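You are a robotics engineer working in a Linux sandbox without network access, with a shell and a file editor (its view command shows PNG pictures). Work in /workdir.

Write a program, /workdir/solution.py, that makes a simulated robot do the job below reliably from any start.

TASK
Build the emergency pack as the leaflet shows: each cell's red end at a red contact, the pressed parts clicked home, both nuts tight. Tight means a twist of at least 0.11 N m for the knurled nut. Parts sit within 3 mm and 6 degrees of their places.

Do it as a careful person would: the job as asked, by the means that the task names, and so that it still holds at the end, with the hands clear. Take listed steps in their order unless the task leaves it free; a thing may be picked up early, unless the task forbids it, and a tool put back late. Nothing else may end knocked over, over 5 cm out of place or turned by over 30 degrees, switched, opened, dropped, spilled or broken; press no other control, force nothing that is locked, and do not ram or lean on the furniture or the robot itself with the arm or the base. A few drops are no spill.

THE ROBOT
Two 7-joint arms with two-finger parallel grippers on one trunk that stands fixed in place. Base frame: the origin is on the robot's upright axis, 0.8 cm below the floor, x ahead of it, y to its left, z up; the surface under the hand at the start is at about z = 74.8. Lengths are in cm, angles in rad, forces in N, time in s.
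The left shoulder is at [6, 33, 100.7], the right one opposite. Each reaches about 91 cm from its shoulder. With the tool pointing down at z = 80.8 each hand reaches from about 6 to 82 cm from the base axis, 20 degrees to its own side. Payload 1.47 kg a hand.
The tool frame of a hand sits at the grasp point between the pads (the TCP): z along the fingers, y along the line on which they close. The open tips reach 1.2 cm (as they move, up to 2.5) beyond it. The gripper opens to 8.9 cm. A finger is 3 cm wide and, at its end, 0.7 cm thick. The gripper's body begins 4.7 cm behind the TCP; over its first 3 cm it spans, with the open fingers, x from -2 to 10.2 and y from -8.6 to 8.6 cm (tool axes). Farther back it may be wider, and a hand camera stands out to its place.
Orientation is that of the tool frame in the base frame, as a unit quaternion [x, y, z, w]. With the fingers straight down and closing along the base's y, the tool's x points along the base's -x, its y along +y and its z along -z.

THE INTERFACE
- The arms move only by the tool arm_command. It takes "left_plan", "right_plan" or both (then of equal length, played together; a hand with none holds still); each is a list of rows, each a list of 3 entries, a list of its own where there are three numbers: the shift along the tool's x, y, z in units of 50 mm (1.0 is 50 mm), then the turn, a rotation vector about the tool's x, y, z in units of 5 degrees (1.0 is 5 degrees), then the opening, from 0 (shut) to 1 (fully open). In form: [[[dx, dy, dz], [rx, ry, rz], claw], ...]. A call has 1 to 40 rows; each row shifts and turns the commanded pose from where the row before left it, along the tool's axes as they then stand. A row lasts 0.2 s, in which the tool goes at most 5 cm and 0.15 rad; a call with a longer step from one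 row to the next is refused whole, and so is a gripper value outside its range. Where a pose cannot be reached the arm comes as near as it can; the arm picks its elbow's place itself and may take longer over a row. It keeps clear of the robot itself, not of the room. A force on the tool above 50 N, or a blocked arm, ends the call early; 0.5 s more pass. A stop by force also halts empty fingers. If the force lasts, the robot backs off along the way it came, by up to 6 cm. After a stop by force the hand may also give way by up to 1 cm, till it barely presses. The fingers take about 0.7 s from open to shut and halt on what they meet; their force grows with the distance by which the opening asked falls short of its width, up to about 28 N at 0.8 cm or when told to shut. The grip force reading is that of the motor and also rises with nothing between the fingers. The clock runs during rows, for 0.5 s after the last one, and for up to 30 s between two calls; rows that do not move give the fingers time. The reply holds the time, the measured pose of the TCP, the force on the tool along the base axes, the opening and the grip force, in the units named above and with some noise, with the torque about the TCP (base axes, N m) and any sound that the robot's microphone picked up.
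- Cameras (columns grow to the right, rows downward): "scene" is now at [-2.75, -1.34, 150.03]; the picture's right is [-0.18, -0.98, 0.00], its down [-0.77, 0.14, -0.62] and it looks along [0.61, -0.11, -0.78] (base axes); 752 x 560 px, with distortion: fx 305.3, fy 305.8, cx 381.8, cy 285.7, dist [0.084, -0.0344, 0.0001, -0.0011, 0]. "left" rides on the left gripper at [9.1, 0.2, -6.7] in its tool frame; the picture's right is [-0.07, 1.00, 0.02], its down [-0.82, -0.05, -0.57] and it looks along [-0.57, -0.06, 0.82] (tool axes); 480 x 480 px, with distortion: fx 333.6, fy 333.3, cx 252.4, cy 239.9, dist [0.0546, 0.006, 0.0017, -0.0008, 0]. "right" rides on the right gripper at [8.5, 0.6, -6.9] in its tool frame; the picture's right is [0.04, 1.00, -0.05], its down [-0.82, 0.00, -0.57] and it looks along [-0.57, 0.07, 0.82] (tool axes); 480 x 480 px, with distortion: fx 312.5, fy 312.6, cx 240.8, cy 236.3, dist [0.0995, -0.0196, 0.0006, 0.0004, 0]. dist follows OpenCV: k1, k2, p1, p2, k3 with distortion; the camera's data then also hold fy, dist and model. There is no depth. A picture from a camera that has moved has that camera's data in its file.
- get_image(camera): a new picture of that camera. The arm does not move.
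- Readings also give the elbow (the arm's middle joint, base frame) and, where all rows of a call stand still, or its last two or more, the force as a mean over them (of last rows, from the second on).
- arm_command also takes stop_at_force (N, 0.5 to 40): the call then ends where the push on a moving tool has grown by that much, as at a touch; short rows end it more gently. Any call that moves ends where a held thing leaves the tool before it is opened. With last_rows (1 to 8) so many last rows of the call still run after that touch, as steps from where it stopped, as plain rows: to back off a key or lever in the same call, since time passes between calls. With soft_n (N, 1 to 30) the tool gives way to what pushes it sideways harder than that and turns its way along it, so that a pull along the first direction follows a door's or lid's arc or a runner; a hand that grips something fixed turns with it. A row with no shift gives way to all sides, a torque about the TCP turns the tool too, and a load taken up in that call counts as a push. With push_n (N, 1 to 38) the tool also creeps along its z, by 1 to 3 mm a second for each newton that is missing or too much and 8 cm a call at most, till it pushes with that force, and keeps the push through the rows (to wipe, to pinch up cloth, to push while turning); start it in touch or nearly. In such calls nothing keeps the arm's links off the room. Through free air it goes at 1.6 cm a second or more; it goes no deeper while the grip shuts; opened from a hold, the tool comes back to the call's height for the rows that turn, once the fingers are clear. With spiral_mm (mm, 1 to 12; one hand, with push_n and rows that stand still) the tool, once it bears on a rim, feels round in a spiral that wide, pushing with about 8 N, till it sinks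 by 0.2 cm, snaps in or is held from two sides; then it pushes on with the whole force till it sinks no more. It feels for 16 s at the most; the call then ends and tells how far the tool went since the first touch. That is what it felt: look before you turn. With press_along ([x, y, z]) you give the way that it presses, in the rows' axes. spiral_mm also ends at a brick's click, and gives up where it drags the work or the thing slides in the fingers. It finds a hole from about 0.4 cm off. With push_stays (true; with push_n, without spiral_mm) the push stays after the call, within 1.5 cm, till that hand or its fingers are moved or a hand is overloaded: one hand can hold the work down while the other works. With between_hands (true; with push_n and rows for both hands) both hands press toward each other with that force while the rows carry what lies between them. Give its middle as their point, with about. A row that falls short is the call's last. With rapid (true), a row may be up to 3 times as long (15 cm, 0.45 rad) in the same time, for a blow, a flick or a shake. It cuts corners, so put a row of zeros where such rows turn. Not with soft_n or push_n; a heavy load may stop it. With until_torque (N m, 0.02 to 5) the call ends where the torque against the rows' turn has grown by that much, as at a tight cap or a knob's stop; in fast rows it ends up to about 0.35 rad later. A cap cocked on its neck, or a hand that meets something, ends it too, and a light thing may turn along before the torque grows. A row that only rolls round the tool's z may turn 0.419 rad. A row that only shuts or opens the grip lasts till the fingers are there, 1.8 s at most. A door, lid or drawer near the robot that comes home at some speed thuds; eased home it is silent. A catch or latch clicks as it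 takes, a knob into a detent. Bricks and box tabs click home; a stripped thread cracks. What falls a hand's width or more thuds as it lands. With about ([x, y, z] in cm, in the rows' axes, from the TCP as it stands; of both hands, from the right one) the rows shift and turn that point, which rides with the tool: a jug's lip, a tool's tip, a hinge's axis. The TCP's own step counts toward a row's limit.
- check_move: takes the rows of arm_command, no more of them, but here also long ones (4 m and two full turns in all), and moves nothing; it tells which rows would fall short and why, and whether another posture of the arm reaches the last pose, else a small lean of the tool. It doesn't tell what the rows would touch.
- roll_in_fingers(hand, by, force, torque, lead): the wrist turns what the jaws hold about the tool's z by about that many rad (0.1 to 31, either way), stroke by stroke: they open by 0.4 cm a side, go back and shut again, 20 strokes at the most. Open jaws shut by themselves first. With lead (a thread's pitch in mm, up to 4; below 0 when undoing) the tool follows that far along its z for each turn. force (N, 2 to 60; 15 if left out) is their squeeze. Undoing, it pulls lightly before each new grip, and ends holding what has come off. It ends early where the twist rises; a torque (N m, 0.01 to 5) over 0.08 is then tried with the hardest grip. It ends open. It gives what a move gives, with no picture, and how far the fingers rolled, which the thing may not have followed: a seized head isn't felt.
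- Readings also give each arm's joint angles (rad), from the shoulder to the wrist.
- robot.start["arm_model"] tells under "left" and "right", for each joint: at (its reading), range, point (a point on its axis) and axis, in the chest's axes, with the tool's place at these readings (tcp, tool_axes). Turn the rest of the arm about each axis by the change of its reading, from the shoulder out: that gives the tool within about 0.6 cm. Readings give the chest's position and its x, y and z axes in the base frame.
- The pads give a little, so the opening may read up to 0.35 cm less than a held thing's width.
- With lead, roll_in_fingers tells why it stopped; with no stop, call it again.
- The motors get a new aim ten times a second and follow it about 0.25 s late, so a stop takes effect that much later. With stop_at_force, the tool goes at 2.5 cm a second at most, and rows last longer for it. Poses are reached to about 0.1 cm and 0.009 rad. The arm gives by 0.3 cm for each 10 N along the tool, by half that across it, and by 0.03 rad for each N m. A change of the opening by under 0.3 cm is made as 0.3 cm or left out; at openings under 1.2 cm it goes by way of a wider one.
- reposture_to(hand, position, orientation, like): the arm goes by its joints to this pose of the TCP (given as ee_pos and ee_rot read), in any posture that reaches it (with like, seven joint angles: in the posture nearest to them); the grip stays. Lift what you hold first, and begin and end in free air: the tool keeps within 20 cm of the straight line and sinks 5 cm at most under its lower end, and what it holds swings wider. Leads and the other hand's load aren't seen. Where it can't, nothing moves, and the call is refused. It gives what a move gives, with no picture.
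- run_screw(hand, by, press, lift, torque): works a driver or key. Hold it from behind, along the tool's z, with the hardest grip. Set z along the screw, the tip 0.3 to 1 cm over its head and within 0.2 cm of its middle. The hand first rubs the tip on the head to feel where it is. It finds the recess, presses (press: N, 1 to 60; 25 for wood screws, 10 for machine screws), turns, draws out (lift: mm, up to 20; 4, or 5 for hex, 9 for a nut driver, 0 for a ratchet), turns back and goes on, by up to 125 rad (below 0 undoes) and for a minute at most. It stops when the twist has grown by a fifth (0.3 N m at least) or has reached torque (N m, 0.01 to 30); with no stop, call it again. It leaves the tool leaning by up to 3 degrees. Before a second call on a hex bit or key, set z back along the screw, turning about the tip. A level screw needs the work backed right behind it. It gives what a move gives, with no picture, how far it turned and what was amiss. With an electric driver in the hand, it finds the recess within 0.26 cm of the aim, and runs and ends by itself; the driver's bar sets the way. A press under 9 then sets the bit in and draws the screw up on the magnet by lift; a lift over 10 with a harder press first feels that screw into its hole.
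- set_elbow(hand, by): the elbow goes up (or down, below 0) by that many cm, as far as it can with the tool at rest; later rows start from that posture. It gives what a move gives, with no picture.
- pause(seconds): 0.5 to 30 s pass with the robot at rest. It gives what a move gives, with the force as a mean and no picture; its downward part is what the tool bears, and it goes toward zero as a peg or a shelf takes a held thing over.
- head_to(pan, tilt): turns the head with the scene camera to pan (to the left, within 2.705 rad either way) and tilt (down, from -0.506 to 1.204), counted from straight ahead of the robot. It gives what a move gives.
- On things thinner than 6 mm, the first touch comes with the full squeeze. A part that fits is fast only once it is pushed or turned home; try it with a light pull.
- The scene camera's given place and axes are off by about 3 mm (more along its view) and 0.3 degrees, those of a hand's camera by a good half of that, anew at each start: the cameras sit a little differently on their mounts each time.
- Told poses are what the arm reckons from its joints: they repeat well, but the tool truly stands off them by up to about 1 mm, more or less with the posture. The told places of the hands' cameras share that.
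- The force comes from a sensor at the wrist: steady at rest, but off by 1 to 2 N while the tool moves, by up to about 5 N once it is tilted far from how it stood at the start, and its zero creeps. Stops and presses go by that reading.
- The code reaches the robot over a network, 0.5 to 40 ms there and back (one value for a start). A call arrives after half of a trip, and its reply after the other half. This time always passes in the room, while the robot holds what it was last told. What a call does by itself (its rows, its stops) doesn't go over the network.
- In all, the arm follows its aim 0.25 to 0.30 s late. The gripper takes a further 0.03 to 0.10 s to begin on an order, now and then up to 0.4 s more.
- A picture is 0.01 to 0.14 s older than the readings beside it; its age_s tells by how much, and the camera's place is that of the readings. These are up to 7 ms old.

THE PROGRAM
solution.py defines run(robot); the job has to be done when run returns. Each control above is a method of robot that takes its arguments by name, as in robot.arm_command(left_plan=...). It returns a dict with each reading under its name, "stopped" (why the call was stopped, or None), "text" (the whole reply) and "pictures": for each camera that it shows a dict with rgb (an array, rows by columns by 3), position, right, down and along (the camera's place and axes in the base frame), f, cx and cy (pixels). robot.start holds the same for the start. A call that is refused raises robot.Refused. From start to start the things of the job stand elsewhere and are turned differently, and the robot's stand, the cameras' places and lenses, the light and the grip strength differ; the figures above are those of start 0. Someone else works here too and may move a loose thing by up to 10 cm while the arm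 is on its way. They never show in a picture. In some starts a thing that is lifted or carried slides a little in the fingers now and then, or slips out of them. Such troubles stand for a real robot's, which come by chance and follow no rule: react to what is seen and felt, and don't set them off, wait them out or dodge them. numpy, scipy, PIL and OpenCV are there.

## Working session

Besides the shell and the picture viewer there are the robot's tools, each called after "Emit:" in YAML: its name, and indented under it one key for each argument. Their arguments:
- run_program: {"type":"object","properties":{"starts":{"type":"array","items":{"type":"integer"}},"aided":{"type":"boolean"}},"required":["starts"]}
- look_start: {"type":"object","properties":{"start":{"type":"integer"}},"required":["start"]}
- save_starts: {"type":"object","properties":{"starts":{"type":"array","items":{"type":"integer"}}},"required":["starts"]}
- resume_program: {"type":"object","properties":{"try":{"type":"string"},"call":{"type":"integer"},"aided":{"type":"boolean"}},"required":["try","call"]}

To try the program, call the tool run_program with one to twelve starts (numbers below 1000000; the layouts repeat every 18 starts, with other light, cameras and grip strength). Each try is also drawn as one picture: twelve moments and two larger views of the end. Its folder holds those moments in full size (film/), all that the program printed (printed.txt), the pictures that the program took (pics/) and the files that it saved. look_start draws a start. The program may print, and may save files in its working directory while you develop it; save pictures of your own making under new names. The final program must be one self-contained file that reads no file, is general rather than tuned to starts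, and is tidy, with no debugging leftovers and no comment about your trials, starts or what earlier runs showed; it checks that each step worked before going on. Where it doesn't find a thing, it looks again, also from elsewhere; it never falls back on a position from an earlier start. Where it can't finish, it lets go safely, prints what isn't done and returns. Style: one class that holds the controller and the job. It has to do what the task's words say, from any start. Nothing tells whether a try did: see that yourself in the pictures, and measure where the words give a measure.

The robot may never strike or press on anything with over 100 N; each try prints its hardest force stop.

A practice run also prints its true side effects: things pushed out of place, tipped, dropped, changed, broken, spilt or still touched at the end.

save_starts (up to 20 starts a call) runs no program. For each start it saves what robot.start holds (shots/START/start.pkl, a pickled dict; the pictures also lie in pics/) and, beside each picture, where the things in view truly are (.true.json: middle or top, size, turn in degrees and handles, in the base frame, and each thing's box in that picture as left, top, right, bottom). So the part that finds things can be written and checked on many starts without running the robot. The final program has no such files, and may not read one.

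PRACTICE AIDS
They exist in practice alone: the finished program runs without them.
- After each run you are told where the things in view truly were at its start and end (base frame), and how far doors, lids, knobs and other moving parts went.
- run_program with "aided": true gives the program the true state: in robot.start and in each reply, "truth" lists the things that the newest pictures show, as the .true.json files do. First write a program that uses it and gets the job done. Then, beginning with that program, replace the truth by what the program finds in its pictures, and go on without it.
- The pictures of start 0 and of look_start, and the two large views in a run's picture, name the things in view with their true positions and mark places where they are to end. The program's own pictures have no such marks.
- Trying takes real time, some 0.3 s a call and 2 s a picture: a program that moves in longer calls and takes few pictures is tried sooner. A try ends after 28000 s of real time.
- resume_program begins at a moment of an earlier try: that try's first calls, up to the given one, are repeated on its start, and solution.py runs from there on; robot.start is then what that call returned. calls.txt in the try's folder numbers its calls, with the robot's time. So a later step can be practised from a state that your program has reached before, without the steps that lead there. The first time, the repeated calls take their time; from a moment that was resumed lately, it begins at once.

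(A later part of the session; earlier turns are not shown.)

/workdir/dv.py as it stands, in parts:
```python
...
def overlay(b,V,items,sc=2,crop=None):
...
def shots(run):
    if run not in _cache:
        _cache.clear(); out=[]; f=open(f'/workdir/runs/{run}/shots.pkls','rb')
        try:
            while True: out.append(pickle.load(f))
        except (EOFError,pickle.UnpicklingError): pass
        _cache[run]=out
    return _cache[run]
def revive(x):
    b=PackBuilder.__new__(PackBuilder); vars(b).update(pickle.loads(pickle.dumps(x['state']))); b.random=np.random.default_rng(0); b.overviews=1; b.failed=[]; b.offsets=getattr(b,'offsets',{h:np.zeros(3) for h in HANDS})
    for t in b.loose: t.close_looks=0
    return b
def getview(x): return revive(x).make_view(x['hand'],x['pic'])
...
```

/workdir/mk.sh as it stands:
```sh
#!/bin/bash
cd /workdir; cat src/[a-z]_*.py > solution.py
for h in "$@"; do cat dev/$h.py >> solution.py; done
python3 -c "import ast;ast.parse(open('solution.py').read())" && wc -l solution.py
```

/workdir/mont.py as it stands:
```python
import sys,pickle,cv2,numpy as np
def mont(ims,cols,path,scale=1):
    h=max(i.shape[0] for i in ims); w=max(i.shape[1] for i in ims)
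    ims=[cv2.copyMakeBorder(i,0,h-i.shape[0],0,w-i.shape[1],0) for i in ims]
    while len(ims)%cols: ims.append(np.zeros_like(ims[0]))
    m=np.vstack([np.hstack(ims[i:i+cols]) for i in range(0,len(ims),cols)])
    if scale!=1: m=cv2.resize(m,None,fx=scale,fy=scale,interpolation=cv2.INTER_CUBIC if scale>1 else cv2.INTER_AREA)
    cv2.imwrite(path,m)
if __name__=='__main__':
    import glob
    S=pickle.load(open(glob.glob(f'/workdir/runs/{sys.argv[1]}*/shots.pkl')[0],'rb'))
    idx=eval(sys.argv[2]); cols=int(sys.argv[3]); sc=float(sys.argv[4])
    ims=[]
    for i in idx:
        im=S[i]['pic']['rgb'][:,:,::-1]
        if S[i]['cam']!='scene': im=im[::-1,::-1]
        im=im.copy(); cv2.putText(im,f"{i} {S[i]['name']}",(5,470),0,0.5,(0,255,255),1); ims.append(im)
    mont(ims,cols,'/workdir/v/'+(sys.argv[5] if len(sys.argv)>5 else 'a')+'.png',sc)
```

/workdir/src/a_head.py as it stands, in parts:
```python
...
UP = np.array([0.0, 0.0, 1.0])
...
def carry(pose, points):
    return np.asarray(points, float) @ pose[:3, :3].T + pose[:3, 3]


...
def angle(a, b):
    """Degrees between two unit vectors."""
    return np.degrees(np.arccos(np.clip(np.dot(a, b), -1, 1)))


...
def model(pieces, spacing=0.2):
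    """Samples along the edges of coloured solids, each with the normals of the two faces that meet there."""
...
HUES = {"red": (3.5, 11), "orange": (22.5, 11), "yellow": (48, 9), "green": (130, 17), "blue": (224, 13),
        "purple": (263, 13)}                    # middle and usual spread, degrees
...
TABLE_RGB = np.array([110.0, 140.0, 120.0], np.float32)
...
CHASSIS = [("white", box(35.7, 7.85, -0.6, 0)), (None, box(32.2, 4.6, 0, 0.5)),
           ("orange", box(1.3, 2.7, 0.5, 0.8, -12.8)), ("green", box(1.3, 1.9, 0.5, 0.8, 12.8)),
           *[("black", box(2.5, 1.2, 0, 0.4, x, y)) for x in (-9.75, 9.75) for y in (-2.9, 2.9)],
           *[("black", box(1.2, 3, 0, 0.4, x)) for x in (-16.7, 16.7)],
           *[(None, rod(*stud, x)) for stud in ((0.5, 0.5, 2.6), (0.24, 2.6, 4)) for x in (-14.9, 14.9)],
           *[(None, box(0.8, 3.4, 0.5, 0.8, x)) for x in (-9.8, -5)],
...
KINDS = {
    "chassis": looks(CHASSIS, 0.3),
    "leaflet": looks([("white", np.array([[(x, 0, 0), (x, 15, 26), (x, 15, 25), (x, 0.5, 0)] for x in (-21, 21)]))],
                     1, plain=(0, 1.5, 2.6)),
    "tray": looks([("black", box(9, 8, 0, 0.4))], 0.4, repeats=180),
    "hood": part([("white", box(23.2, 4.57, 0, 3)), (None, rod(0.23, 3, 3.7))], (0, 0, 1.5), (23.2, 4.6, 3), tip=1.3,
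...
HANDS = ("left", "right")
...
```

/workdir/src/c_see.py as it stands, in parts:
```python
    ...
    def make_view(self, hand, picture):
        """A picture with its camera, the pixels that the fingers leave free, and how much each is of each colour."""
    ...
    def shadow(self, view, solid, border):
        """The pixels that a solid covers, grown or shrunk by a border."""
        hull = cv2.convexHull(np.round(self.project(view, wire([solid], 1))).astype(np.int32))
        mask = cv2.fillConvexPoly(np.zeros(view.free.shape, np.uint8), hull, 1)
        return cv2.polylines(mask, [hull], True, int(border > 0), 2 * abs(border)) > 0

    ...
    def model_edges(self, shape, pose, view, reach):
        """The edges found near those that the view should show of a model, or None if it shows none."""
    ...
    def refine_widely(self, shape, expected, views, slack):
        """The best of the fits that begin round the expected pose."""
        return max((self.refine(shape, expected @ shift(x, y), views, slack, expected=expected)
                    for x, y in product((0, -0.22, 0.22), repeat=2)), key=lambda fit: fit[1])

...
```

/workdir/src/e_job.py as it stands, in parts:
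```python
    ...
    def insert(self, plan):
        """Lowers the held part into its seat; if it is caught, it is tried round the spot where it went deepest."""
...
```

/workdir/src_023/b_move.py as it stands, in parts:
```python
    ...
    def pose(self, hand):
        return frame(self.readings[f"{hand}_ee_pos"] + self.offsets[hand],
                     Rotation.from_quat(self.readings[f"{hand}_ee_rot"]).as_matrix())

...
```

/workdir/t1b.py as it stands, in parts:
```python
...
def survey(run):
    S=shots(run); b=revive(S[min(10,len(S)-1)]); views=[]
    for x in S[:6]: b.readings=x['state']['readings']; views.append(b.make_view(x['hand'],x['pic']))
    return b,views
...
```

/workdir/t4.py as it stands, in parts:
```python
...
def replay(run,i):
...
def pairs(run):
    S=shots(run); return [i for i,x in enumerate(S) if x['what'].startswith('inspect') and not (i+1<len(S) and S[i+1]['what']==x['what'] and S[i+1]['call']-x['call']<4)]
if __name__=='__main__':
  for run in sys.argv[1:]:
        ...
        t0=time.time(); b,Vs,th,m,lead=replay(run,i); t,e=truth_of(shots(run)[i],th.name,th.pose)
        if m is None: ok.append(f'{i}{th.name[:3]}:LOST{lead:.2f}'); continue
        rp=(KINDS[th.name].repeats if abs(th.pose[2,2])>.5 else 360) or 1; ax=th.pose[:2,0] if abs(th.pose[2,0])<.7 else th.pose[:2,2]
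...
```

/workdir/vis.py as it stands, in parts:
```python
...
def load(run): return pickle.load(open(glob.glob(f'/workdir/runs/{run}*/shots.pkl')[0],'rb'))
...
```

```bash
cd /workdir && cat > /tmp/s.py <<'E'
import sys; sys.path.insert(0,'/workdir')
from t1b import *
ims=[]
for run,idx in (('023_start54',(0,4)),('023_start53',(4,))):
    b,views=survey(run)
    for i in idx:
        V=views[i]; g=b.arms[V.hand].gains; print(g)
        ims+=[V.picture['rgb'][:,:,::-1].copy(),np.clip(V.image*g,0,255).astype(np.uint8)[:,:,::-1].copy(),(V.colours[:,:,[7,6,6]]*255).astype(np.uint8).copy()]
mont(ims,3,'/workdir/v/a.png',.75)
E
OMP_NUM_THREADS=1 python3 /tmp/s.py
```

```text
[1.15 1.09 1.45]
[1.55 1.41 1.72]
[1.03 0.87 1.07]
```

View /workdir/v/a.png

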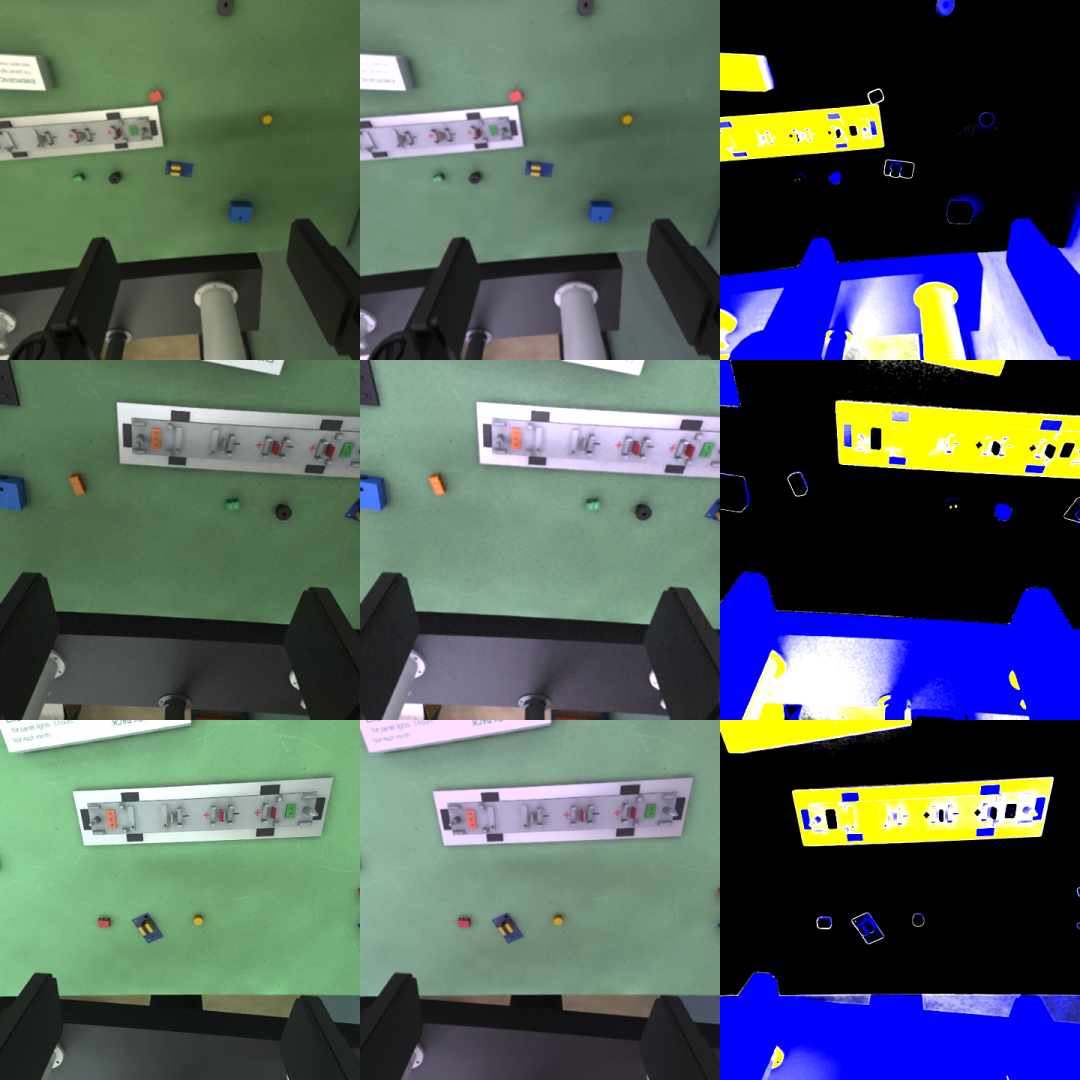

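```bash
cd /workdir && cat > t23.py <<'E'
# raw colours of parts, jig and table per run and hand
from dv import *
import os
def chroma(rgb): return (rgb @ np.array([1, -0.5 + 0.866j, -0.5 - 0.866j], np.complex64)) / rgb.max(-1)
out={}; ref={}
for run in sorted(os.path.dirname(f).split('/')[-1] for f in glob.glob('runs/*/shots.pkls') if int(f.split('/')[1][:3])>=17):
    S=shots(run)
    if len(S)<12: continue
    b=revive(S[10])
    for h in HANDS:
        px=[]
        for x in S[6:10]:
            if x['hand']!=h: continue
            b.readings=x['state']['readings']; V=b.make_view(h,x['pic']); m=b.shadow(V,carry(b.chassis,CHASSIS[0][1]),-3)&V.free&(V.colours[...,6]>.5)&(V.image.max(2)<240); px.append(V.image[m])
        if px: px=np.concatenate(px); ref[run,h]=(TABLE_RGB/b.arms[h].gains,np.median(px/px.mean(1)[:,None],axis=0))
    for i,x in enumerate(S[:-1]):
        if not x['what'].startswith('inspect') or S[i+1]['what']!='take' or (run,x['hand']) not in ref: continue
        name=x['what'][8:]; c=[t for t in S[i+1]['state']['loose'] if t.name==name]
        th=min(c,key=lambda t:norm((t.pose-x['state']['arms'][x['hand']].aim)[:2,3])); b=revive(x); b.offsets={h:np.zeros(3) for h in HANDS}; V=b.make_view(x['hand'],x['pic']); P=KINDS[name].model.pieces
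        for k,(col,solid) in enumerate(P):
            if not col: continue
            m=b.shadow(V,carry(th.pose,solid),-2)&V.free
            for j,(c2,s2) in enumerate(P):
                if j!=k and (j>k or name=='cell') and name not in('cover','nut'): m&=~b.shadow(V,carry(th.pose,s2),2)
            if m.sum()<50: continue
            p=V.image[m]; t=abs(chroma(p*b.arms[x['hand']].gains+2))
            if col in HUES: p=p[t>.6*np.percentile(t,80)]
            out.setdefault((name,col),[]).append((run,x['hand'],p.mean(0)))
pickle.dump((out,ref),open('/tmp/rgb.pkl','wb'))
E
OMP_NUM_THREADS=1 timeout 570 python3 t23.py; cat > /tmp/s.py <<'E'
import sys; sys.path.insert(0,'/workdir')
from t1b import *
def chroma(rgb): return (rgb @ np.array([1, -0.5 + 0.866j, -0.5 - 0.866j], np.complex64)) / rgb.max(-1)
out,ref=pickle.load(open('/tmp/rgb.pkl','rb'))
T=np.array([t/w for t,w in ref.values()]); T/=T.mean(1)[:,None]; print(len(T),'table under jig balance',T.mean(0)*123,T.std(0)*123,'strength',abs(chroma(T)).min(),abs(chroma(T)).max())
for k,v in out.items():
    s=str(k)
    for a in (0,.5,.75,1):
        t=np.array([chroma(p*(TABLE_RGB/ref[r,h][0])**(1-a)/ref[r,h][1]**a) for r,h,p in v]); m=np.angle(t.mean()); d=np.degrees(np.angle(t*np.exp(-1j*m)))
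        s+=' | %.0f sd %.1f str %.2f..%.2f'%(np.degrees(m)%360,d.std(),abs(t).min(),abs(t).max())
    print(s)
for run in ('023_start54','023_start53','023_start62'):
  b,views=survey(run); b.offsets={h:np.zeros(3) for h in HANDS}; print(run,[b.arms[h].camera_error[:3,3] for h in HANDS])
  for V in views:
    if b.model_edges(KINDS['chassis'].model,b.chassis,V,2) is None: continue
    Q,s=b.refine_widely(KINDS['chassis'].model,b.chassis,[V],(1,1,.003,.01,.01,1)); print('  ',V.hand,(Q-b.chassis)[:2,3],'%.2f'%s)
E
OMP_NUM_THREADS=1 python3 /tmp/s.py
```

```text
94 table under jig balance [110.91 141.24 116.84] [3.23 4.42 4.68] strength 0.13689744 0.2774368
('board', 'blue') | 228 sd 5.2 str 0.29..0.60 | 227 sd 4.1 str 0.29..0.59 | 227 sd 3.8 str 0.28..0.59 | 227 sd 3.6 str 0.25..0.59
('board', 'yellow') | 47 sd 4.3 str 0.47..0.80 | 47 sd 3.3 str 0.50..0.79 | 47 sd 3.1 str 0.51..0.79 | 47 sd 3.1 str 0.53..0.79
('fuse', 'red') | 4 sd 5.4 str 0.57..0.80 | 4 sd 5.2 str 0.58..0.79 | 4 sd 5.2 str 0.58..0.79 | 4 sd 5.2 str 0.59..0.78
('cell', 'purple') | 260 sd 5.6 str 0.27..0.54 | 261 sd 4.0 str 0.28..0.51 | 262 sd 3.5 str 0.29..0.50 | 262 sd 3.2 str 0.29..0.48
('cell', 'red') | 2 sd 6.2 str 0.57..0.82 | 3 sd 5.7 str 0.58..0.83 | 3 sd 5.5 str 0.58..0.83 | 3 sd 5.3 str 0.59..0.83
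('mains terminal', 'orange') | 23 sd 5.5 str 0.54..0.77 | 23 sd 4.9 str 0.54..0.77 | 24 sd 4.8 str 0.55..0.77 | 24 sd 4.7 str 0.55..0.77
('lamp terminal', 'green') | 130 sd 8.7 str 0.38..0.63 | 129 sd 7.7 str 0.38..0.62 | 129 sd 7.4 str 0.38..0.61 | 128 sd 7.3 str 0.38..0.61
('hood', 'white') | 239 sd 88.1 str 0.01..0.15 | 225 sd 94.3 str 0.00..0.08 | 131 sd 91.1 str 0.00..0.04 | 82 sd 44.4 str 0.00..0.03
('button', 'yellow') | 49 sd 4.4 str 0.55..0.90 | 49 sd 3.3 str 0.57..0.90 | 48 sd 2.9 str 0.57..0.90 | 48 sd 2.7 str 0.58..0.90
('cover', 'blue') | 220 sd 5.7 str 0.37..0.66 | 220 sd 4.7 str 0.38..0.67 | 219 sd 4.3 str 0.38..0.67 | 219 sd 4.1 str 0.39..0.67
('nut', 'black') | 127 sd 74.7 str 0.01..0.16 | 102 sd 52.6 str 0.01..0.13 | 94 sd 34.2 str 0.00..0.13 | 88 sd 24.5 str 0.02..0.15
023_start54 [array([-0.15, -0.  ,  0.04]), array([ 0.12, -0.16, -0.24])]
   right [0.39 0.18] 0.83
   right [0.46 0.14] 0.89
   left [0.14 0.16] 0.88
   left [0.18 0.04] 0.84
   left [ 0.19 -0.05] 0.88
023_start53 [array([-0.19, -0.05,  0.18]), array([0.04, 0.  , 0.43])]
   right [0.1 0. ] 0.82
   right [ 0.14 -0.06] 0.86
   left [ 0.09 -0.12] 0.77
   left [-0.04 -0.09] 0.89
   left [ 0.13 -0.04] 0.92
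   left [ 0.07 -0.04] 0.92
023_start62 [array([-0.17,  0.06,  0.15]), array([0.2 , 0.15, 0.23])]
   right [-0.03  0.01] 0.88
   right [-0.03 -0.03] 0.91
   left [ 0.15 -0.12] 0.77
   left [ 0.27 -0.09] 0.83
   left [ 0.21 -0.02] 0.88
   left [0.25 0.04] 0.89
```

```bash
cd /workdir && cat > t4b.py <<'E'
# inspection replay, only weak cases
from t4 import *
import dv
if __name__=='__main__':
  for run in sys.argv[1:]:
    S=shots(run); out=[]; sc=[]
    if int(run[:3])<24:
        for x in S: x['state']['offsets']={h:np.zeros(3) for h in HANDS}
    for i in pairs(run):
        b,Vs,th,m,lead=replay(run,i)
        if m is None: out.append(f'{i}{th.name[:3]}:LOST{lead:.2f}'); continue
        sc.append(m.score)
        if m.score<.72 or lead<.1: out.append(f'{i}{th.name[:3]}{m.score:.2f}+{lead:.2f}t{angle(th.pose[:3,2],UP):.0f}')
    print(run,'n',len(sc),'mean %.2f'%np.mean(sc),' '.join(out).replace('0.','.'),flush=True)
E
export OMP_NUM_THREADS=1; R=($(cd runs; ls -d 023_*)); (timeout 570 python3 t4b.py ${R[@]:0:6} > /tmp/a.txt 2>&1 & timeout 570 python3 t4b.py ${R[@]:6} > /tmp/b.txt 2>&1; wait); cut -c1-200 /tmp/a.txt /tmp/b.txt; sed -n 17,22p runs/023_start53/log.txt | cut -c1-200
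```

```text
023_start52 n 19 mean 0.91 
023_start53 n 25 mean 0.90 80lam:LOST.56
023_start54 n 17 mean 0.88 35cel.79+-.02t0
023_start55 n 19 mean 0.92 17fus:LOST.50
023_start56 n 20 mean 0.91 
023_start57 n 20 mean 0.91 31cel.70+.27t0 37cel.72+.25t0
023_start58 n 25 mean 0.91 51cel.71+.27t0 108cov.94+.09t90
023_start59 n 17 mean 0.91 
023_start60 n 19 mean 0.92 
023_start61 n 18 mean 0.92 
023_start62 n 24 mean 0.87 111nut.66+.24t180 115nut.70+.28t68
023_start63 n 4 mean 0.93 17fus.94+.05t90 77fus:LOST.42
139/33 t262 TROUBLE board no hand can take it where it lies
163/39 t321 parts hood0.87[74. 15.] cover0.97[ 48. -32.] cover0.68[ 68. -30.] board0.66[63.  8.] cell0.79[68. 41.] cell0.78[50. 44.] mains0.93[ 53. -28.] fuse0.92[43. 15.] butto0.94[46. -1.] lamp 0.95
169/41 t341  inspect board left (62.66,7.98,74.54 yaw -83.7 tilt 0.0) d 0.1 sc [0.81] no truth
172/41 t350  take left mount gape 1.8 w 2.21/2.20 g 28.2 off [0.04 0.   0.09] [1.56 0.02 0.85 2.08]
173/42 t350   held board first [-0.02  0.   -0.01] [ 0.1  0.1 -0. ] sup 0.74 no truth
178/44 t355   pack left moved (-0.05,-0.04,0.01 yaw -0.0 tilt 0.0) sup 0.79
```

```bash
cd /workdir && cat > /tmp/s.py <<'E'
import sys; sys.path.insert(0,'/workdir')
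from dv import *
ims=[]
for run,idx in (('023_start53',(79,80,40,126,131)),('023_start55',(16,17)),('023_start54',(35,))):
    for i in idx:
        x=shots(run)[i]; im=x['pic']['rgb'][:,:,::-1].copy(); cv2.putText(im,f"{run[9:]} {i} {x['what']}",(3,18),0,0.6,(0,255,255),1); ims.append(im)
mont(ims,4,'/workdir/v/a.png',.7)
E
OMP_NUM_THREADS=1 python3 /tmp/s.py; grep -A3 "TROUBLE lamp" runs/023_start53/log.txt | cut -c1-200;  grep -B2 -A2 "TROUBLE fuse" runs/023_start55/log.txt | cut -c1-250
```

```text
434/81 t718 TROUBLE lamp terminal it is not where it was seen
436/81 t724    OFF right (-0.06,-0.17,0.09 yaw -0.2 tilt 0.3) [ 0.05  0.28 -0.01  1.4   0.    1.46  0.04]
458/87 t749 parts hood0.88[74. 15.] cover0.97[ 48. -32.] cover0.65[ 69. -31.] butto0.96[46. -1.] lamp 0.95[35.  7.] nut0.92[ 80. -29.] nut0.91[78. -9.]
468/89 t770  inspect lamp terminal right (35.45,7.05,73.03 yaw 18.9 tilt 0.0) d 0.1 sc [0.98] no truth
81/16 t137  seat board (0.01,0.04,-0.04 yaw -0.2 tilt 0.0) sup 0.86 no truth
89/18 t148  inspect fuse left (66.43,28.70,75.00 yaw -123.9 tilt 90.0) d 0.0 sc [-0.5] no truth
89/18 t148 TROUBLE fuse it is not where it was seen
115/24 t182 parts hood0.67[74. 12.] cover0.96[ 57. -24.] cover0.96[ 69. -32.] cell0.66[91. 31.] cell0.78[69. 39.] mains0.76[ 75. -14.] fuse0.90[73. 30.] butto0.71[52.  3.] lamp 0.73[76. -5.] nut0.77[ 72. -21.] nut0.71[ 36. -14.]
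122/26 t203  inspect fuse left (72.86,29.99,75.00 yaw -125.7 tilt 90.0) d 0.2 sc [0.93] no truth
```

View /workdir/v/a.png

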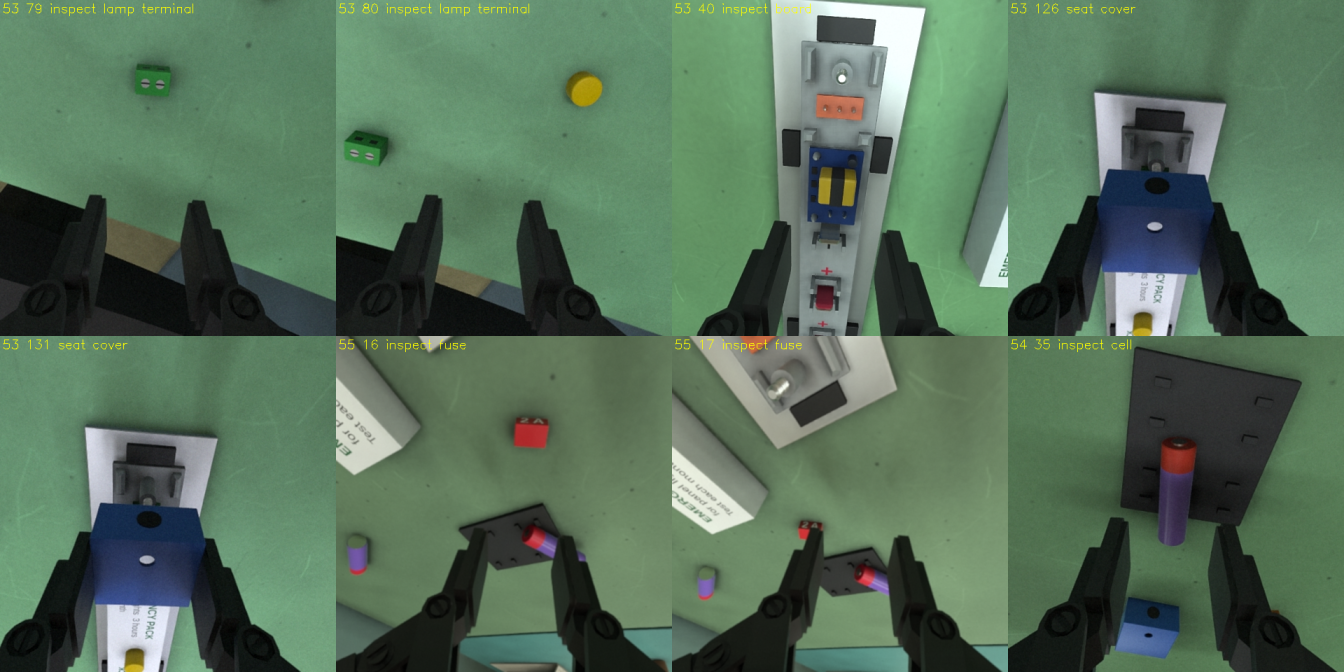

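```bash
cd /workdir && grep "held cover" runs/023_start53/log.txt runs/023_start56/log.txt | cut -c1-120; cat > /tmp/s.py <<'E'
import sys; sys.path.insert(0,'/workdir')
from dv import *
ims=[]
for run,idx in (('023_start53',(124,126,129,131,134,136)),('023_start56',(83,85))):
    for i in idx:
        x=shots(run)[i]; b=revive(x); V=getview(x); L=b.arms[x['hand']].load
        ims.append(overlay(b,V,[(KINDS['cover'].model,V.tool@inv(L.grip))],1.5,300))
mont(ims,4,'/workdir/v/a.png',1)
E
OMP_NUM_THREADS=1 python3 /tmp/s.py
```

```text
runs/023_start53/log.txt:649/119 t1028   held cover first [0.01 0.   0.01] [-0.2 -0.4  0. ] sup 0.98 no truth
runs/023_start53/log.txt:656/121 t1036   held cover second [-0. -0. -0.] [-0.1  0.2 -0.1] sup 0.96 no truth
runs/023_start53/log.txt:687/125 t1081   held cover first [-0.02  0.   -0.02] [ 0.  -0.4 -0. ] sup 0.95 no truth
runs/023_start53/log.txt:695/127 t1092   held cover second [ 0.07 -0.01  0.09] [0.  0.8 0. ] sup 0.65 no truth
runs/023_start53/log.txt:713/130 t1120   held cover first [ 0.01 -0.    0.01] [ 0.1 -0.3 -0.1] sup 0.98 no truth
runs/023_start53/log.txt:721/132 t1131   held cover second [ 0.02 -0.    0.03] [-0.1  0.8  0. ] sup 0.23 no truth
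runs/023_start53/log.txt:742/135 t1164   held cover first [-0.02 -0.01 -0.03] [ 0.1 -0.3 -0.1] sup 0.96 no truth
runs/023_start53/log.txt:753/137 t1179   held cover second [0.12 0.01 0.15] [-0.   2.2  0.1] sup 0.50 no truth
runs/023_start53/log.txt:771/140 t1209   held cover first [-0.02 -0.01 -0.02] [-0.  -0.6  0. ] sup 0.96 no truth
runs/023_start53/log.txt:779/142 t1222   held cover second [-0.01  0.   -0.01] [ 0.   0.9 -0. ] sup 0.93 no truth
runs/023_start56/log.txt:445/73 t661   held cover first [-0.01 -0.   -0.01] [-0.1 -0.2  0.2] sup 0.97 no truth
runs/023_start56/log.txt:453/75 t671   held cover second [ 0.14 -0.02  0.15] [ 0.   1.4 -0.1] sup 0.67 no truth
runs/023_start56/log.txt:470/78 t698   held cover first [-0.   -0.01 -0.01] [ 0.1 -0.3 -0.1] sup 0.97 no truth
runs/023_start56/log.txt:478/80 t707   held cover second [0.01 0.   0.  ] [ 0.1 -0.2 -0. ] sup 0.90 no truth
runs/023_start56/log.txt:503/84 t748   held cover first [-0.04 -0.01 -0.04] [-0.1  0.1  0. ] sup 0.77 no truth
runs/023_start56/log.txt:511/86 t760   held cover second [0.09 0.04 0.09] [0.  0.4 0.1] sup 0.14 no truth
runs/023_start56/log.txt:529/89 t790   held cover first [-0.06 -0.   -0.06] [-0.  -0.1 -0.1] sup 0.80 no truth
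runs/023_start56/log.txt:537/91 t802   held cover second [-0.01 -0.   -0.  ] [-0.   0.9  0. ] sup 0.98 no truth
```

View /workdir/v/a.png

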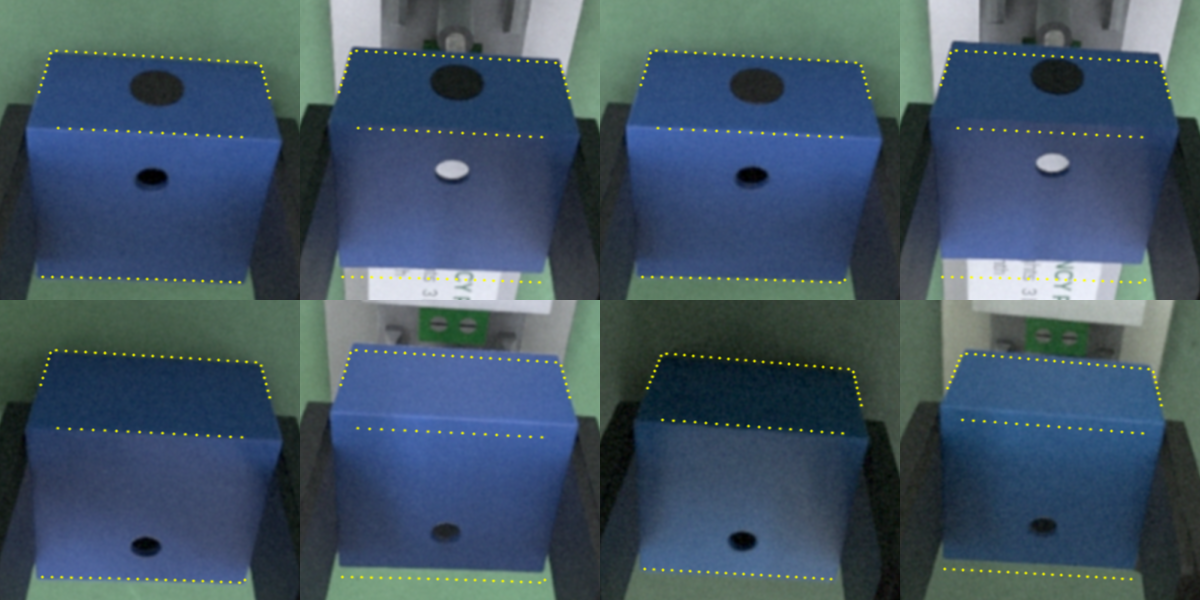

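```bash
cd /workdir && ./mk.sh harness && cp -r src src_024
```

```text
1408 solution.py
```

Emit:
run_program:
  starts: [64,65,66,67,68,69,70,71,72,73,74,75]

```text
start 64: the program ran to its end; ended at 1440 s after 664 calls; force stops 0; side effects: none; picture: runs/024_start64/film.png
truly, at the start (base frame, cm): end cover middle [61.1, -18.7, 75.4], turned 95.0 degrees; end cover middle [67.5, 26.4, 75.4], turned 95.0 degrees; charger board middle [68.3, -17.0, 75.0], turned 12.0 degrees; plug-in fuse middle [74.7, -29.7, 74.7], turned -52.0 degrees; battery cell middle [68.0, 51.4, 75.1], turned -148.0 degrees; battery cell middle [81.1, 45.0, 75.1], turned -126.0 degrees; mains terminal middle [47.8, 18.3, 75.0], turned -10.0 degrees; lamp terminal middle [76.7, -18.6, 75.0], turned -36.0 degrees; long hood middle [73.3, 8.6, 76.1], turned -88.0 degrees; test button middle [56.3, 35.5, 74.8], turned -171.0 degrees; knurled nut middle [79.9, -6.9, 75.3], turned -77.0 degrees; knurled nut middle [65.8, -33.2, 75.3], turned 9.0 degrees; pack chassis middle [61.9, 5.2, 76.8], turned -84.0 degrees; leaflet middle [90.8, 8.2, 87.5], turned -83.0 degrees
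truly, at the end (base frame, cm): end cover middle [63.5, -8.6, 76.5], turned -84.0 degrees; end cover middle [60.3, 19.0, 76.5], turned 96.0 degrees; long hood middle [61.9, 5.2, 77.2], turned -84.0 degrees; test button middle [61.9, 5.2, 78.9], turned 131.0 degrees; knurled nut middle [60.2, 20.0, 78.8], turned 18.0 degrees; knurled nut middle [63.5, -9.6, 78.8], turned 9.0 degrees
nut: it slipped out of the fingers
The pack is built.

start 65: the program ran to its end; ended at 1886 s after 926 calls; force stops 0; side effects: none; picture: runs/024_start65/film.png
truly, at the start (base frame, cm): end cover middle [60.8, -21.3, 74.5], turned -114.0 degrees; end cover middle [62.1, -36.4, 74.5], turned -123.0 degrees; charger board middle [70.7, 28.0, 74.1], turned -47.0 degrees; plug-in fuse middle [71.0, -18.5, 73.8], turned -129.0 degrees; battery cell middle [51.2, 46.6, 74.2], turned 4.0 degrees; battery cell middle [67.5, 33.8, 74.2], turned 176.0 degrees; mains terminal middle [91.8, -18.8, 74.0], turned 164.0 degrees; lamp terminal middle [60.9, 27.1, 74.0], turned -49.0 degrees; long hood middle [72.3, 9.5, 75.1], turned -83.0 degrees; test button middle [49.2, 31.1, 73.9], turned 18.0 degrees; knurled nut middle [76.9, -28.6, 74.4], turned 122.0 degrees; knurled nut middle [73.7, -12.2, 74.4], turned -20.0 degrees; pack chassis middle [65.7, 4.2, 75.9], turned -85.0 degrees
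truly, at the end (base frame, cm): end cover middle [64.3, 18.0, 75.6], turned 95.0 degrees; end cover middle [66.9, -9.7, 75.6], turned -84.0 degrees; long hood middle [65.6, 4.1, 76.2], turned -84.0 degrees; test button middle [65.6, 4.1, 78.0], turned 41.0 degrees; knurled nut middle [67.1, -10.7, 77.9], turned 155.0 degrees; knurled nut middle [64.2, 19.0, 77.9], turned 6.0 degrees
cell: it slipped out of the fingers
lamp terminal: it slid in the fingers
hood: it slipped out of the fingers
cover: it slipped out of the fingers
cover: it slipped out of the fingers
cover: it slid in the fingers
cover: it slipped out of the fingers
cover: it slid in the fingers
The pack is built.

start 66: the simulator could not run this start; take another

start 67: the program ran to its end; ended at 1257 s after 568 calls; force stops 0; side effects: none; picture: runs/024_start67/film.png
truly, at the start (base frame, cm): end cover middle [39.2, -35.7, 76.2], turned -158.0 degrees; end cover middle [47.9, -7.1, 76.2], turned -25.0 degrees; charger board middle [44.0, 17.6, 75.8], turned -151.0 degrees; plug-in fuse middle [53.5, 16.8, 75.5], turned -82.0 degrees; battery cell middle [60.7, 24.7, 75.9], turned 117.0 degrees; battery cell middle [75.8, 32.5, 76.4], turned -84.0 degrees; mains terminal middle [64.3, -28.4, 75.7], turned 59.0 degrees; lamp terminal middle [53.2, -24.8, 75.7], turned -126.0 degrees; long hood middle [72.7, 9.3, 76.8], turned 73.0 degrees; knurled nut middle [51.6, 7.3, 76.1], turned -62.0 degrees; knurled nut middle [65.9, -35.4, 76.1], turned -27.0 degrees; pack chassis middle [61.0, -4.4, 77.6], turned -95.0 degrees
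truly, at the end (base frame, cm): end cover middle [59.7, -18.4, 77.3], turned -95.0 degrees; end cover middle [62.3, 9.4, 77.3], turned 85.0 degrees; long hood middle [61.0, -4.5, 77.9], turned 85.0 degrees; test button middle [61.0, -4.5, 79.7], turned 38.0 degrees; knurled nut middle [62.4, 10.4, 79.6], turned -81.0 degrees; knurled nut middle [59.6, -19.3, 79.6], turned -21.0 degrees
mains terminal: the fingers did not close on it
cover: it slid in the fingers
The pack is built.

start 68: the program ran to its end; ended at 1192 s after 517 calls; force stops 0; side effects: none; picture: runs/024_start68/film.png
truly, at the start (base frame, cm): end cover middle [55.2, -16.4, 75.1], turned -136.0 degrees; end cover middle [74.2, -23.3, 75.1], turned -108.0 degrees; charger board middle [52.4, 39.4, 74.8], turned 160.0 degrees; plug-in fuse middle [50.7, 2.6, 74.4], turned 176.0 degrees; battery cell middle [68.3, 31.1, 74.8], turned 148.0 degrees; battery cell middle [72.9, 39.3, 74.8], turned 64.0 degrees; mains terminal middle [46.7, 18.8, 74.7], turned -39.0 degrees; lamp terminal middle [81.1, -14.3, 74.7], turned -170.0 degrees; long hood middle [71.6, 14.1, 75.8], turned -98.0 degrees; test button middle [49.6, 47.7, 74.5], turned -38.0 degrees; knurled nut middle [69.2, -5.6, 75.0], turned -50.0 degrees; knurled nut middle [69.4, -9.5, 75.0], turned -179.0 degrees; pack chassis middle [58.4, 10.8, 76.5], turned -89.0 degrees
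truly, at the end (base frame, cm): end cover middle [58.1, 24.7, 76.2], turned 91.0 degrees; end cover middle [58.7, -3.1, 76.2], turned -89.0 degrees; long hood middle [58.4, 10.8, 76.9], turned -89.0 degrees; test button middle [58.4, 10.8, 78.7], turned -57.0 degrees; knurled nut middle [58.1, 25.7, 78.5], turned -66.0 degrees; knurled nut middle [58.7, -4.1, 78.5], turned -178.0 degrees
The pack is built.

start 69: the program ran to its end; ended at 1566 s after 736 calls; force stops 0; side effects: none; picture: runs/024_start69/film.png
truly, at the start (base frame, cm): end cover middle [73.8, 54.2, 74.4], turned -18.0 degrees; end cover middle [54.4, -13.7, 74.4], turned -5.0 degrees; charger board middle [43.1, 41.8, 74.0], turned -94.0 degrees; plug-in fuse middle [35.9, -27.7, 73.7], turned -142.0 degrees; battery cell middle [67.5, 29.6, 74.1], turned -132.0 degrees; battery cell middle [67.9, 40.0, 74.4], turned 108.0 degrees; mains terminal middle [74.3, 1.9, 73.9], turned -139.0 degrees; lamp terminal middle [54.2, -25.4, 73.9], turned 48.0 degrees; long hood middle [67.1, 10.9, 75.0], turned 101.0 degrees; test button middle [72.9, 18.8, 73.8], turned -165.0 degrees; knurled nut middle [46.5, 10.2, 74.3], turned 5.0 degrees; knurled nut middle [67.2, -7.8, 74.3], turned -70.0 degrees; pack chassis middle [57.0, 11.5, 75.8], turned -89.0 degrees
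truly, at the end (base frame, cm): end cover middle [56.7, 25.2, 75.5], turned 91.0 degrees; end cover middle [57.2, -2.5, 75.5], turned -89.0 degrees; long hood middle [57.0, 11.4, 76.1], turned 91.0 degrees; test button middle [57.0, 11.4, 77.9], turned -164.0 degrees; knurled nut middle [56.7, 26.3, 77.8], turned -30.0 degrees; knurled nut middle [57.2, -3.5, 77.8], turned -66.0 degrees
fuse: the fingers did not close on it
cell: it slid in the fingers
cell: it does not lie in the fingers as planned
cell: it slipped out of the fingers
cell: it slipped out of the fingers
mains terminal: it slipped out of the fingers
The pack is built.

start 70: the program ran to its end; ended at 1332 s after 610 calls; force stops 0; side effects: none; picture: runs/024_start70/film.png
truly, at the start (base frame, cm): end cover middle [46.0, -17.3, 76.0], turned 49.0 degrees; end cover middle [67.8, -20.1, 76.0], turned -90.0 degrees; charger board middle [73.3, 18.2, 75.7], turned -107.0 degrees; plug-in fuse middle [65.5, -14.6, 75.3], turned 6.0 degrees; battery cell middle [52.7, 52.0, 75.7], turned 96.0 degrees; battery cell middle [67.0, 53.8, 75.7], turned -6.0 degrees; mains terminal middle [75.7, -22.5, 75.6], turned 44.0 degrees; lamp terminal middle [76.4, -1.4, 75.6], turned 60.0 degrees; long hood middle [38.4, 33.0, 76.7], turned -146.0 degrees; test button middle [69.0, 27.8, 75.4], turned 167.0 degrees; knurled nut middle [77.1, 6.1, 75.9], turned -79.0 degrees; knurled nut middle [47.3, -0.6, 75.9], turned -77.0 degrees; pack chassis middle [59.9, 9.2, 77.4], turned -85.0 degrees
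truly, at the end (base frame, cm): end cover middle [58.6, 23.0, 77.1], turned 96.0 degrees; end cover middle [61.2, -4.7, 77.1], turned -85.0 degrees; long hood middle [59.9, 9.2, 77.8], turned -85.0 degrees; test button middle [59.9, 9.2, 79.6], turned 153.0 degrees; knurled nut middle [58.5, 24.0, 79.4], turned 1.0 degrees; knurled nut middle [61.2, -5.7, 79.4], turned -100.0 degrees
hood: it slipped out of the fingers
The pack is built.

start 71: the simulator could not run this start; take another

start 72: the program ran to its end; ended at 1164 s after 519 calls; force stops 0; side effects: none; picture: runs/024_start72/film.png
truly, at the start (base frame, cm): end cover middle [36.6, -40.0, 75.1], turned 171.0 degrees; end cover middle [49.8, 28.3, 75.1], turned -6.0 degrees; charger board middle [48.9, -27.2, 74.8], turned -105.0 degrees; plug-in fuse middle [64.1, -24.9, 74.4], turned 14.0 degrees; battery cell middle [64.0, 28.4, 75.3], turned 6.0 degrees; battery cell middle [75.6, 28.3, 74.8], turned 1.0 degrees; mains terminal middle [51.6, 17.6, 74.7], turned -76.0 degrees; lamp terminal middle [49.6, -6.0, 74.7], turned -167.0 degrees; long hood middle [70.7, 3.3, 75.8], turned 83.0 degrees; test button middle [57.7, -44.7, 74.5], turned -125.0 degrees; knurled nut middle [75.0, -37.0, 75.0], turned -26.0 degrees; knurled nut middle [49.1, -13.7, 75.0], turned 131.0 degrees; pack chassis middle [58.8, -6.9, 76.5], turned -91.0 degrees
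truly, at the end (base frame, cm): end cover middle [58.7, -20.8, 76.2], turned -91.0 degrees; end cover middle [59.0, 7.0, 76.2], turned 89.0 degrees; long hood middle [58.8, -6.9, 76.9], turned 89.0 degrees; test button middle [58.8, -6.9, 78.6], turned -124.0 degrees; knurled nut middle [58.6, -21.8, 78.5], turned 20.0 degrees; knurled nut middle [59.0, 8.0, 78.5], turned 152.0 degrees
The pack is built.

start 73: the program did not end by itself; ended at 75 s after 41 calls; force stops 0; side effects: none; picture: runs/024_start73/film.png
truly, at the start (base frame, cm): end cover middle [57.5, -24.3, 75.3], turned 59.0 degrees; end cover middle [69.1, -32.7, 75.3], turned 102.0 degrees; charger board middle [59.5, 31.2, 74.9], turned 153.0 degrees; plug-in fuse middle [65.9, 28.1, 74.6], turned -124.0 degrees; battery cell middle [69.2, 38.8, 75.5], turned -67.0 degrees; battery cell middle [90.7, 31.3, 75.0], turned 33.0 degrees; mains terminal middle [75.4, -13.9, 74.8], turned -123.0 degrees; lamp terminal middle [75.7, -5.0, 74.8], turned 99.0 degrees; long hood middle [73.7, 12.4, 75.9], turned -94.0 degrees; test button middle [52.4, 3.0, 74.7], turned 132.0 degrees; knurled nut middle [35.7, -14.4, 75.2], turned -132.0 degrees; knurled nut middle [72.3, -21.2, 75.2], turned -176.0 degrees; pack chassis middle [62.9, 4.1, 76.7], turned -95.0 degrees
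truly, at the end (base frame, cm): end cover middle [57.5, -24.3, 75.3], turned 59.0 degrees; end cover middle [69.1, -32.7, 75.3], turned 102.0 degrees; charger board middle [59.5, 31.2, 74.9], turned 153.0 degrees; plug-in fuse middle [65.9, 28.1, 74.6], turned -124.0 degrees; battery cell middle [69.2, 38.8, 75.5], turned -67.0 degrees; battery cell middle [90.7, 31.3, 75.0], turned 33.0 degrees; mains terminal middle [75.4, -13.9, 74.8], turned -123.0 degrees; long hood middle [73.7, 12.4, 75.9], turned -94.0 degrees; test button middle [52.4, 3.0, 74.7], turned 132.0 degrees; knurled nut middle [35.7, -14.4, 75.2], turned -132.0 degrees; knurled nut middle [72.3, -21.2, 75.2], turned -176.0 degrees; pack chassis middle [62.9, 4.1, 76.7], turned -95.0 degrees; leaflet middle [92.9, 1.7, 87.4], turned -101.0 degrees

start 74: the program did not end by itself; ended at 70 s after 42 calls; force stops 0; side effects: none; picture: runs/024_start74/film.png
truly, at the start (base frame, cm): end cover middle [45.8, -31.8, 74.7], turned 88.0 degrees; end cover middle [50.6, -8.8, 74.7], turned 122.0 degrees; charger board middle [45.3, 33.3, 74.3], turned 166.0 degrees; plug-in fuse middle [73.3, 26.1, 74.0], turned -128.0 degrees; battery cell middle [68.7, 33.3, 74.4], turned 68.0 degrees; battery cell middle [75.2, 34.4, 74.4], turned -112.0 degrees; mains terminal middle [88.2, 36.7, 74.3], turned -34.0 degrees; lamp terminal middle [72.6, -8.6, 74.3], turned 21.0 degrees; long hood middle [70.9, 8.3, 75.4], turned -78.0 degrees; test button middle [46.6, 5.0, 74.1], turned 120.0 degrees; knurled nut middle [52.3, 12.6, 74.6], turned -38.0 degrees; knurled nut middle [66.2, -13.7, 74.6], turned -26.0 degrees; pack chassis middle [61.4, 9.7, 76.1], turned -91.0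 degrees
truly, at the end (base frame, cm): end cover middle [45.8, -31.8, 74.7], turned 88.0 degrees; end cover middle [50.6, -8.8, 74.7], turned 122.0 degrees; charger board middle [45.3, 33.3, 74.3], turned 166.0 degrees; plug-in fuse middle [73.3, 26.1, 74.0], turned -128.0 degrees; battery cell middle [68.7, 33.3, 74.4], turned 68.0 degrees; battery cell middle [75.2, 34.4, 74.4], turned -112.0 degrees; mains terminal middle [88.2, 36.7, 74.3], turned -34.0 degrees; lamp terminal middle [72.6, -8.6, 74.3], turned 21.0 degrees; long hood middle [70.9, 8.3, 75.4], turned -78.0 degrees; test button middle [46.6, 5.0, 74.1], turned 120.0 degrees; knurled nut middle [52.3, 12.6, 74.6], turned -38.0 degrees; knurled nut middle [66.2, -13.7, 74.6], turned -26.0 degrees; pack chassis middle [61.4, 9.7, 76.1], turned -91.0 degrees; leaflet middle [89.0, 9.5, 86.8], turned -90.0 degrees

start 75: the program did not end by itself; ended at 72 s after 42 calls; force stops 0; side effects: none; picture: runs/024_start75/film.png
truly, at the start (base frame, cm): end cover middle [57.7, -9.6, 74.5], turned 48.0 degrees; end cover middle [54.6, 7.8, 74.5], turned 87.0 degrees; charger board middle [82.6, 31.9, 74.1], turned -89.0 degrees; plug-in fuse middle [71.9, 36.3, 73.8], turned -152.0 degrees; battery cell middle [66.7, 34.0, 74.2], turned -176.0 degrees; battery cell middle [88.2, 41.0, 74.2], turned 49.0 degrees; mains terminal middle [70.8, -24.2, 74.1], turned -28.0 degrees; lamp terminal middle [66.0, 54.9, 74.1], turned -44.0 degrees; long hood middle [56.3, 26.5, 75.2], turned -82.0 degrees; test button middle [68.4, -12.7, 73.9], turned -26.0 degrees; knurled nut middle [79.9, 7.4, 74.4], turned 90.0 degrees; knurled nut middle [74.5, -14.5, 74.4], turned 107.0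 degrees; dusting brush middle [50.8, 86.8, 77.9], turned -90.0 degrees; polish bottle middle [38.1, 93.7, 77.8], turned -84.0 degrees
truly, at the end (base frame, cm): end cover middle [57.7, -9.6, 74.5], turned 48.0 degrees; end cover middle [54.6, 7.8, 74.5], turned 87.0 degrees; charger board middle [82.6, 31.9, 74.1], turned -89.0 degrees; plug-in fuse middle [71.9, 36.3, 73.8], turned -152.0 degrees; battery cell middle [66.7, 34.0, 74.2], turned -176.0 degrees; battery cell middle [88.2, 41.0, 74.2], turned 49.0 degrees; mains terminal middle [70.8, -24.2, 74.1], turned -28.0 degrees; lamp terminal middle [66.0, 54.9, 74.1], turned -44.0 degrees; long hood middle [56.3, 26.5, 75.2], turned -82.0 degrees; test button middle [68.4, -12.7, 73.9], turned -26.0 degrees; knurled nut middle [79.9, 7.4, 74.4], turned 90.0 degrees; knurled nut middle [74.5, -14.5, 74.4], turned 107.0 degrees; pack chassis middle [67.3, 11.7, 75.9], turned -84.0 degrees; leaflet middle [97.2, 6.6, 86.6], turned -89.0 degrees
```

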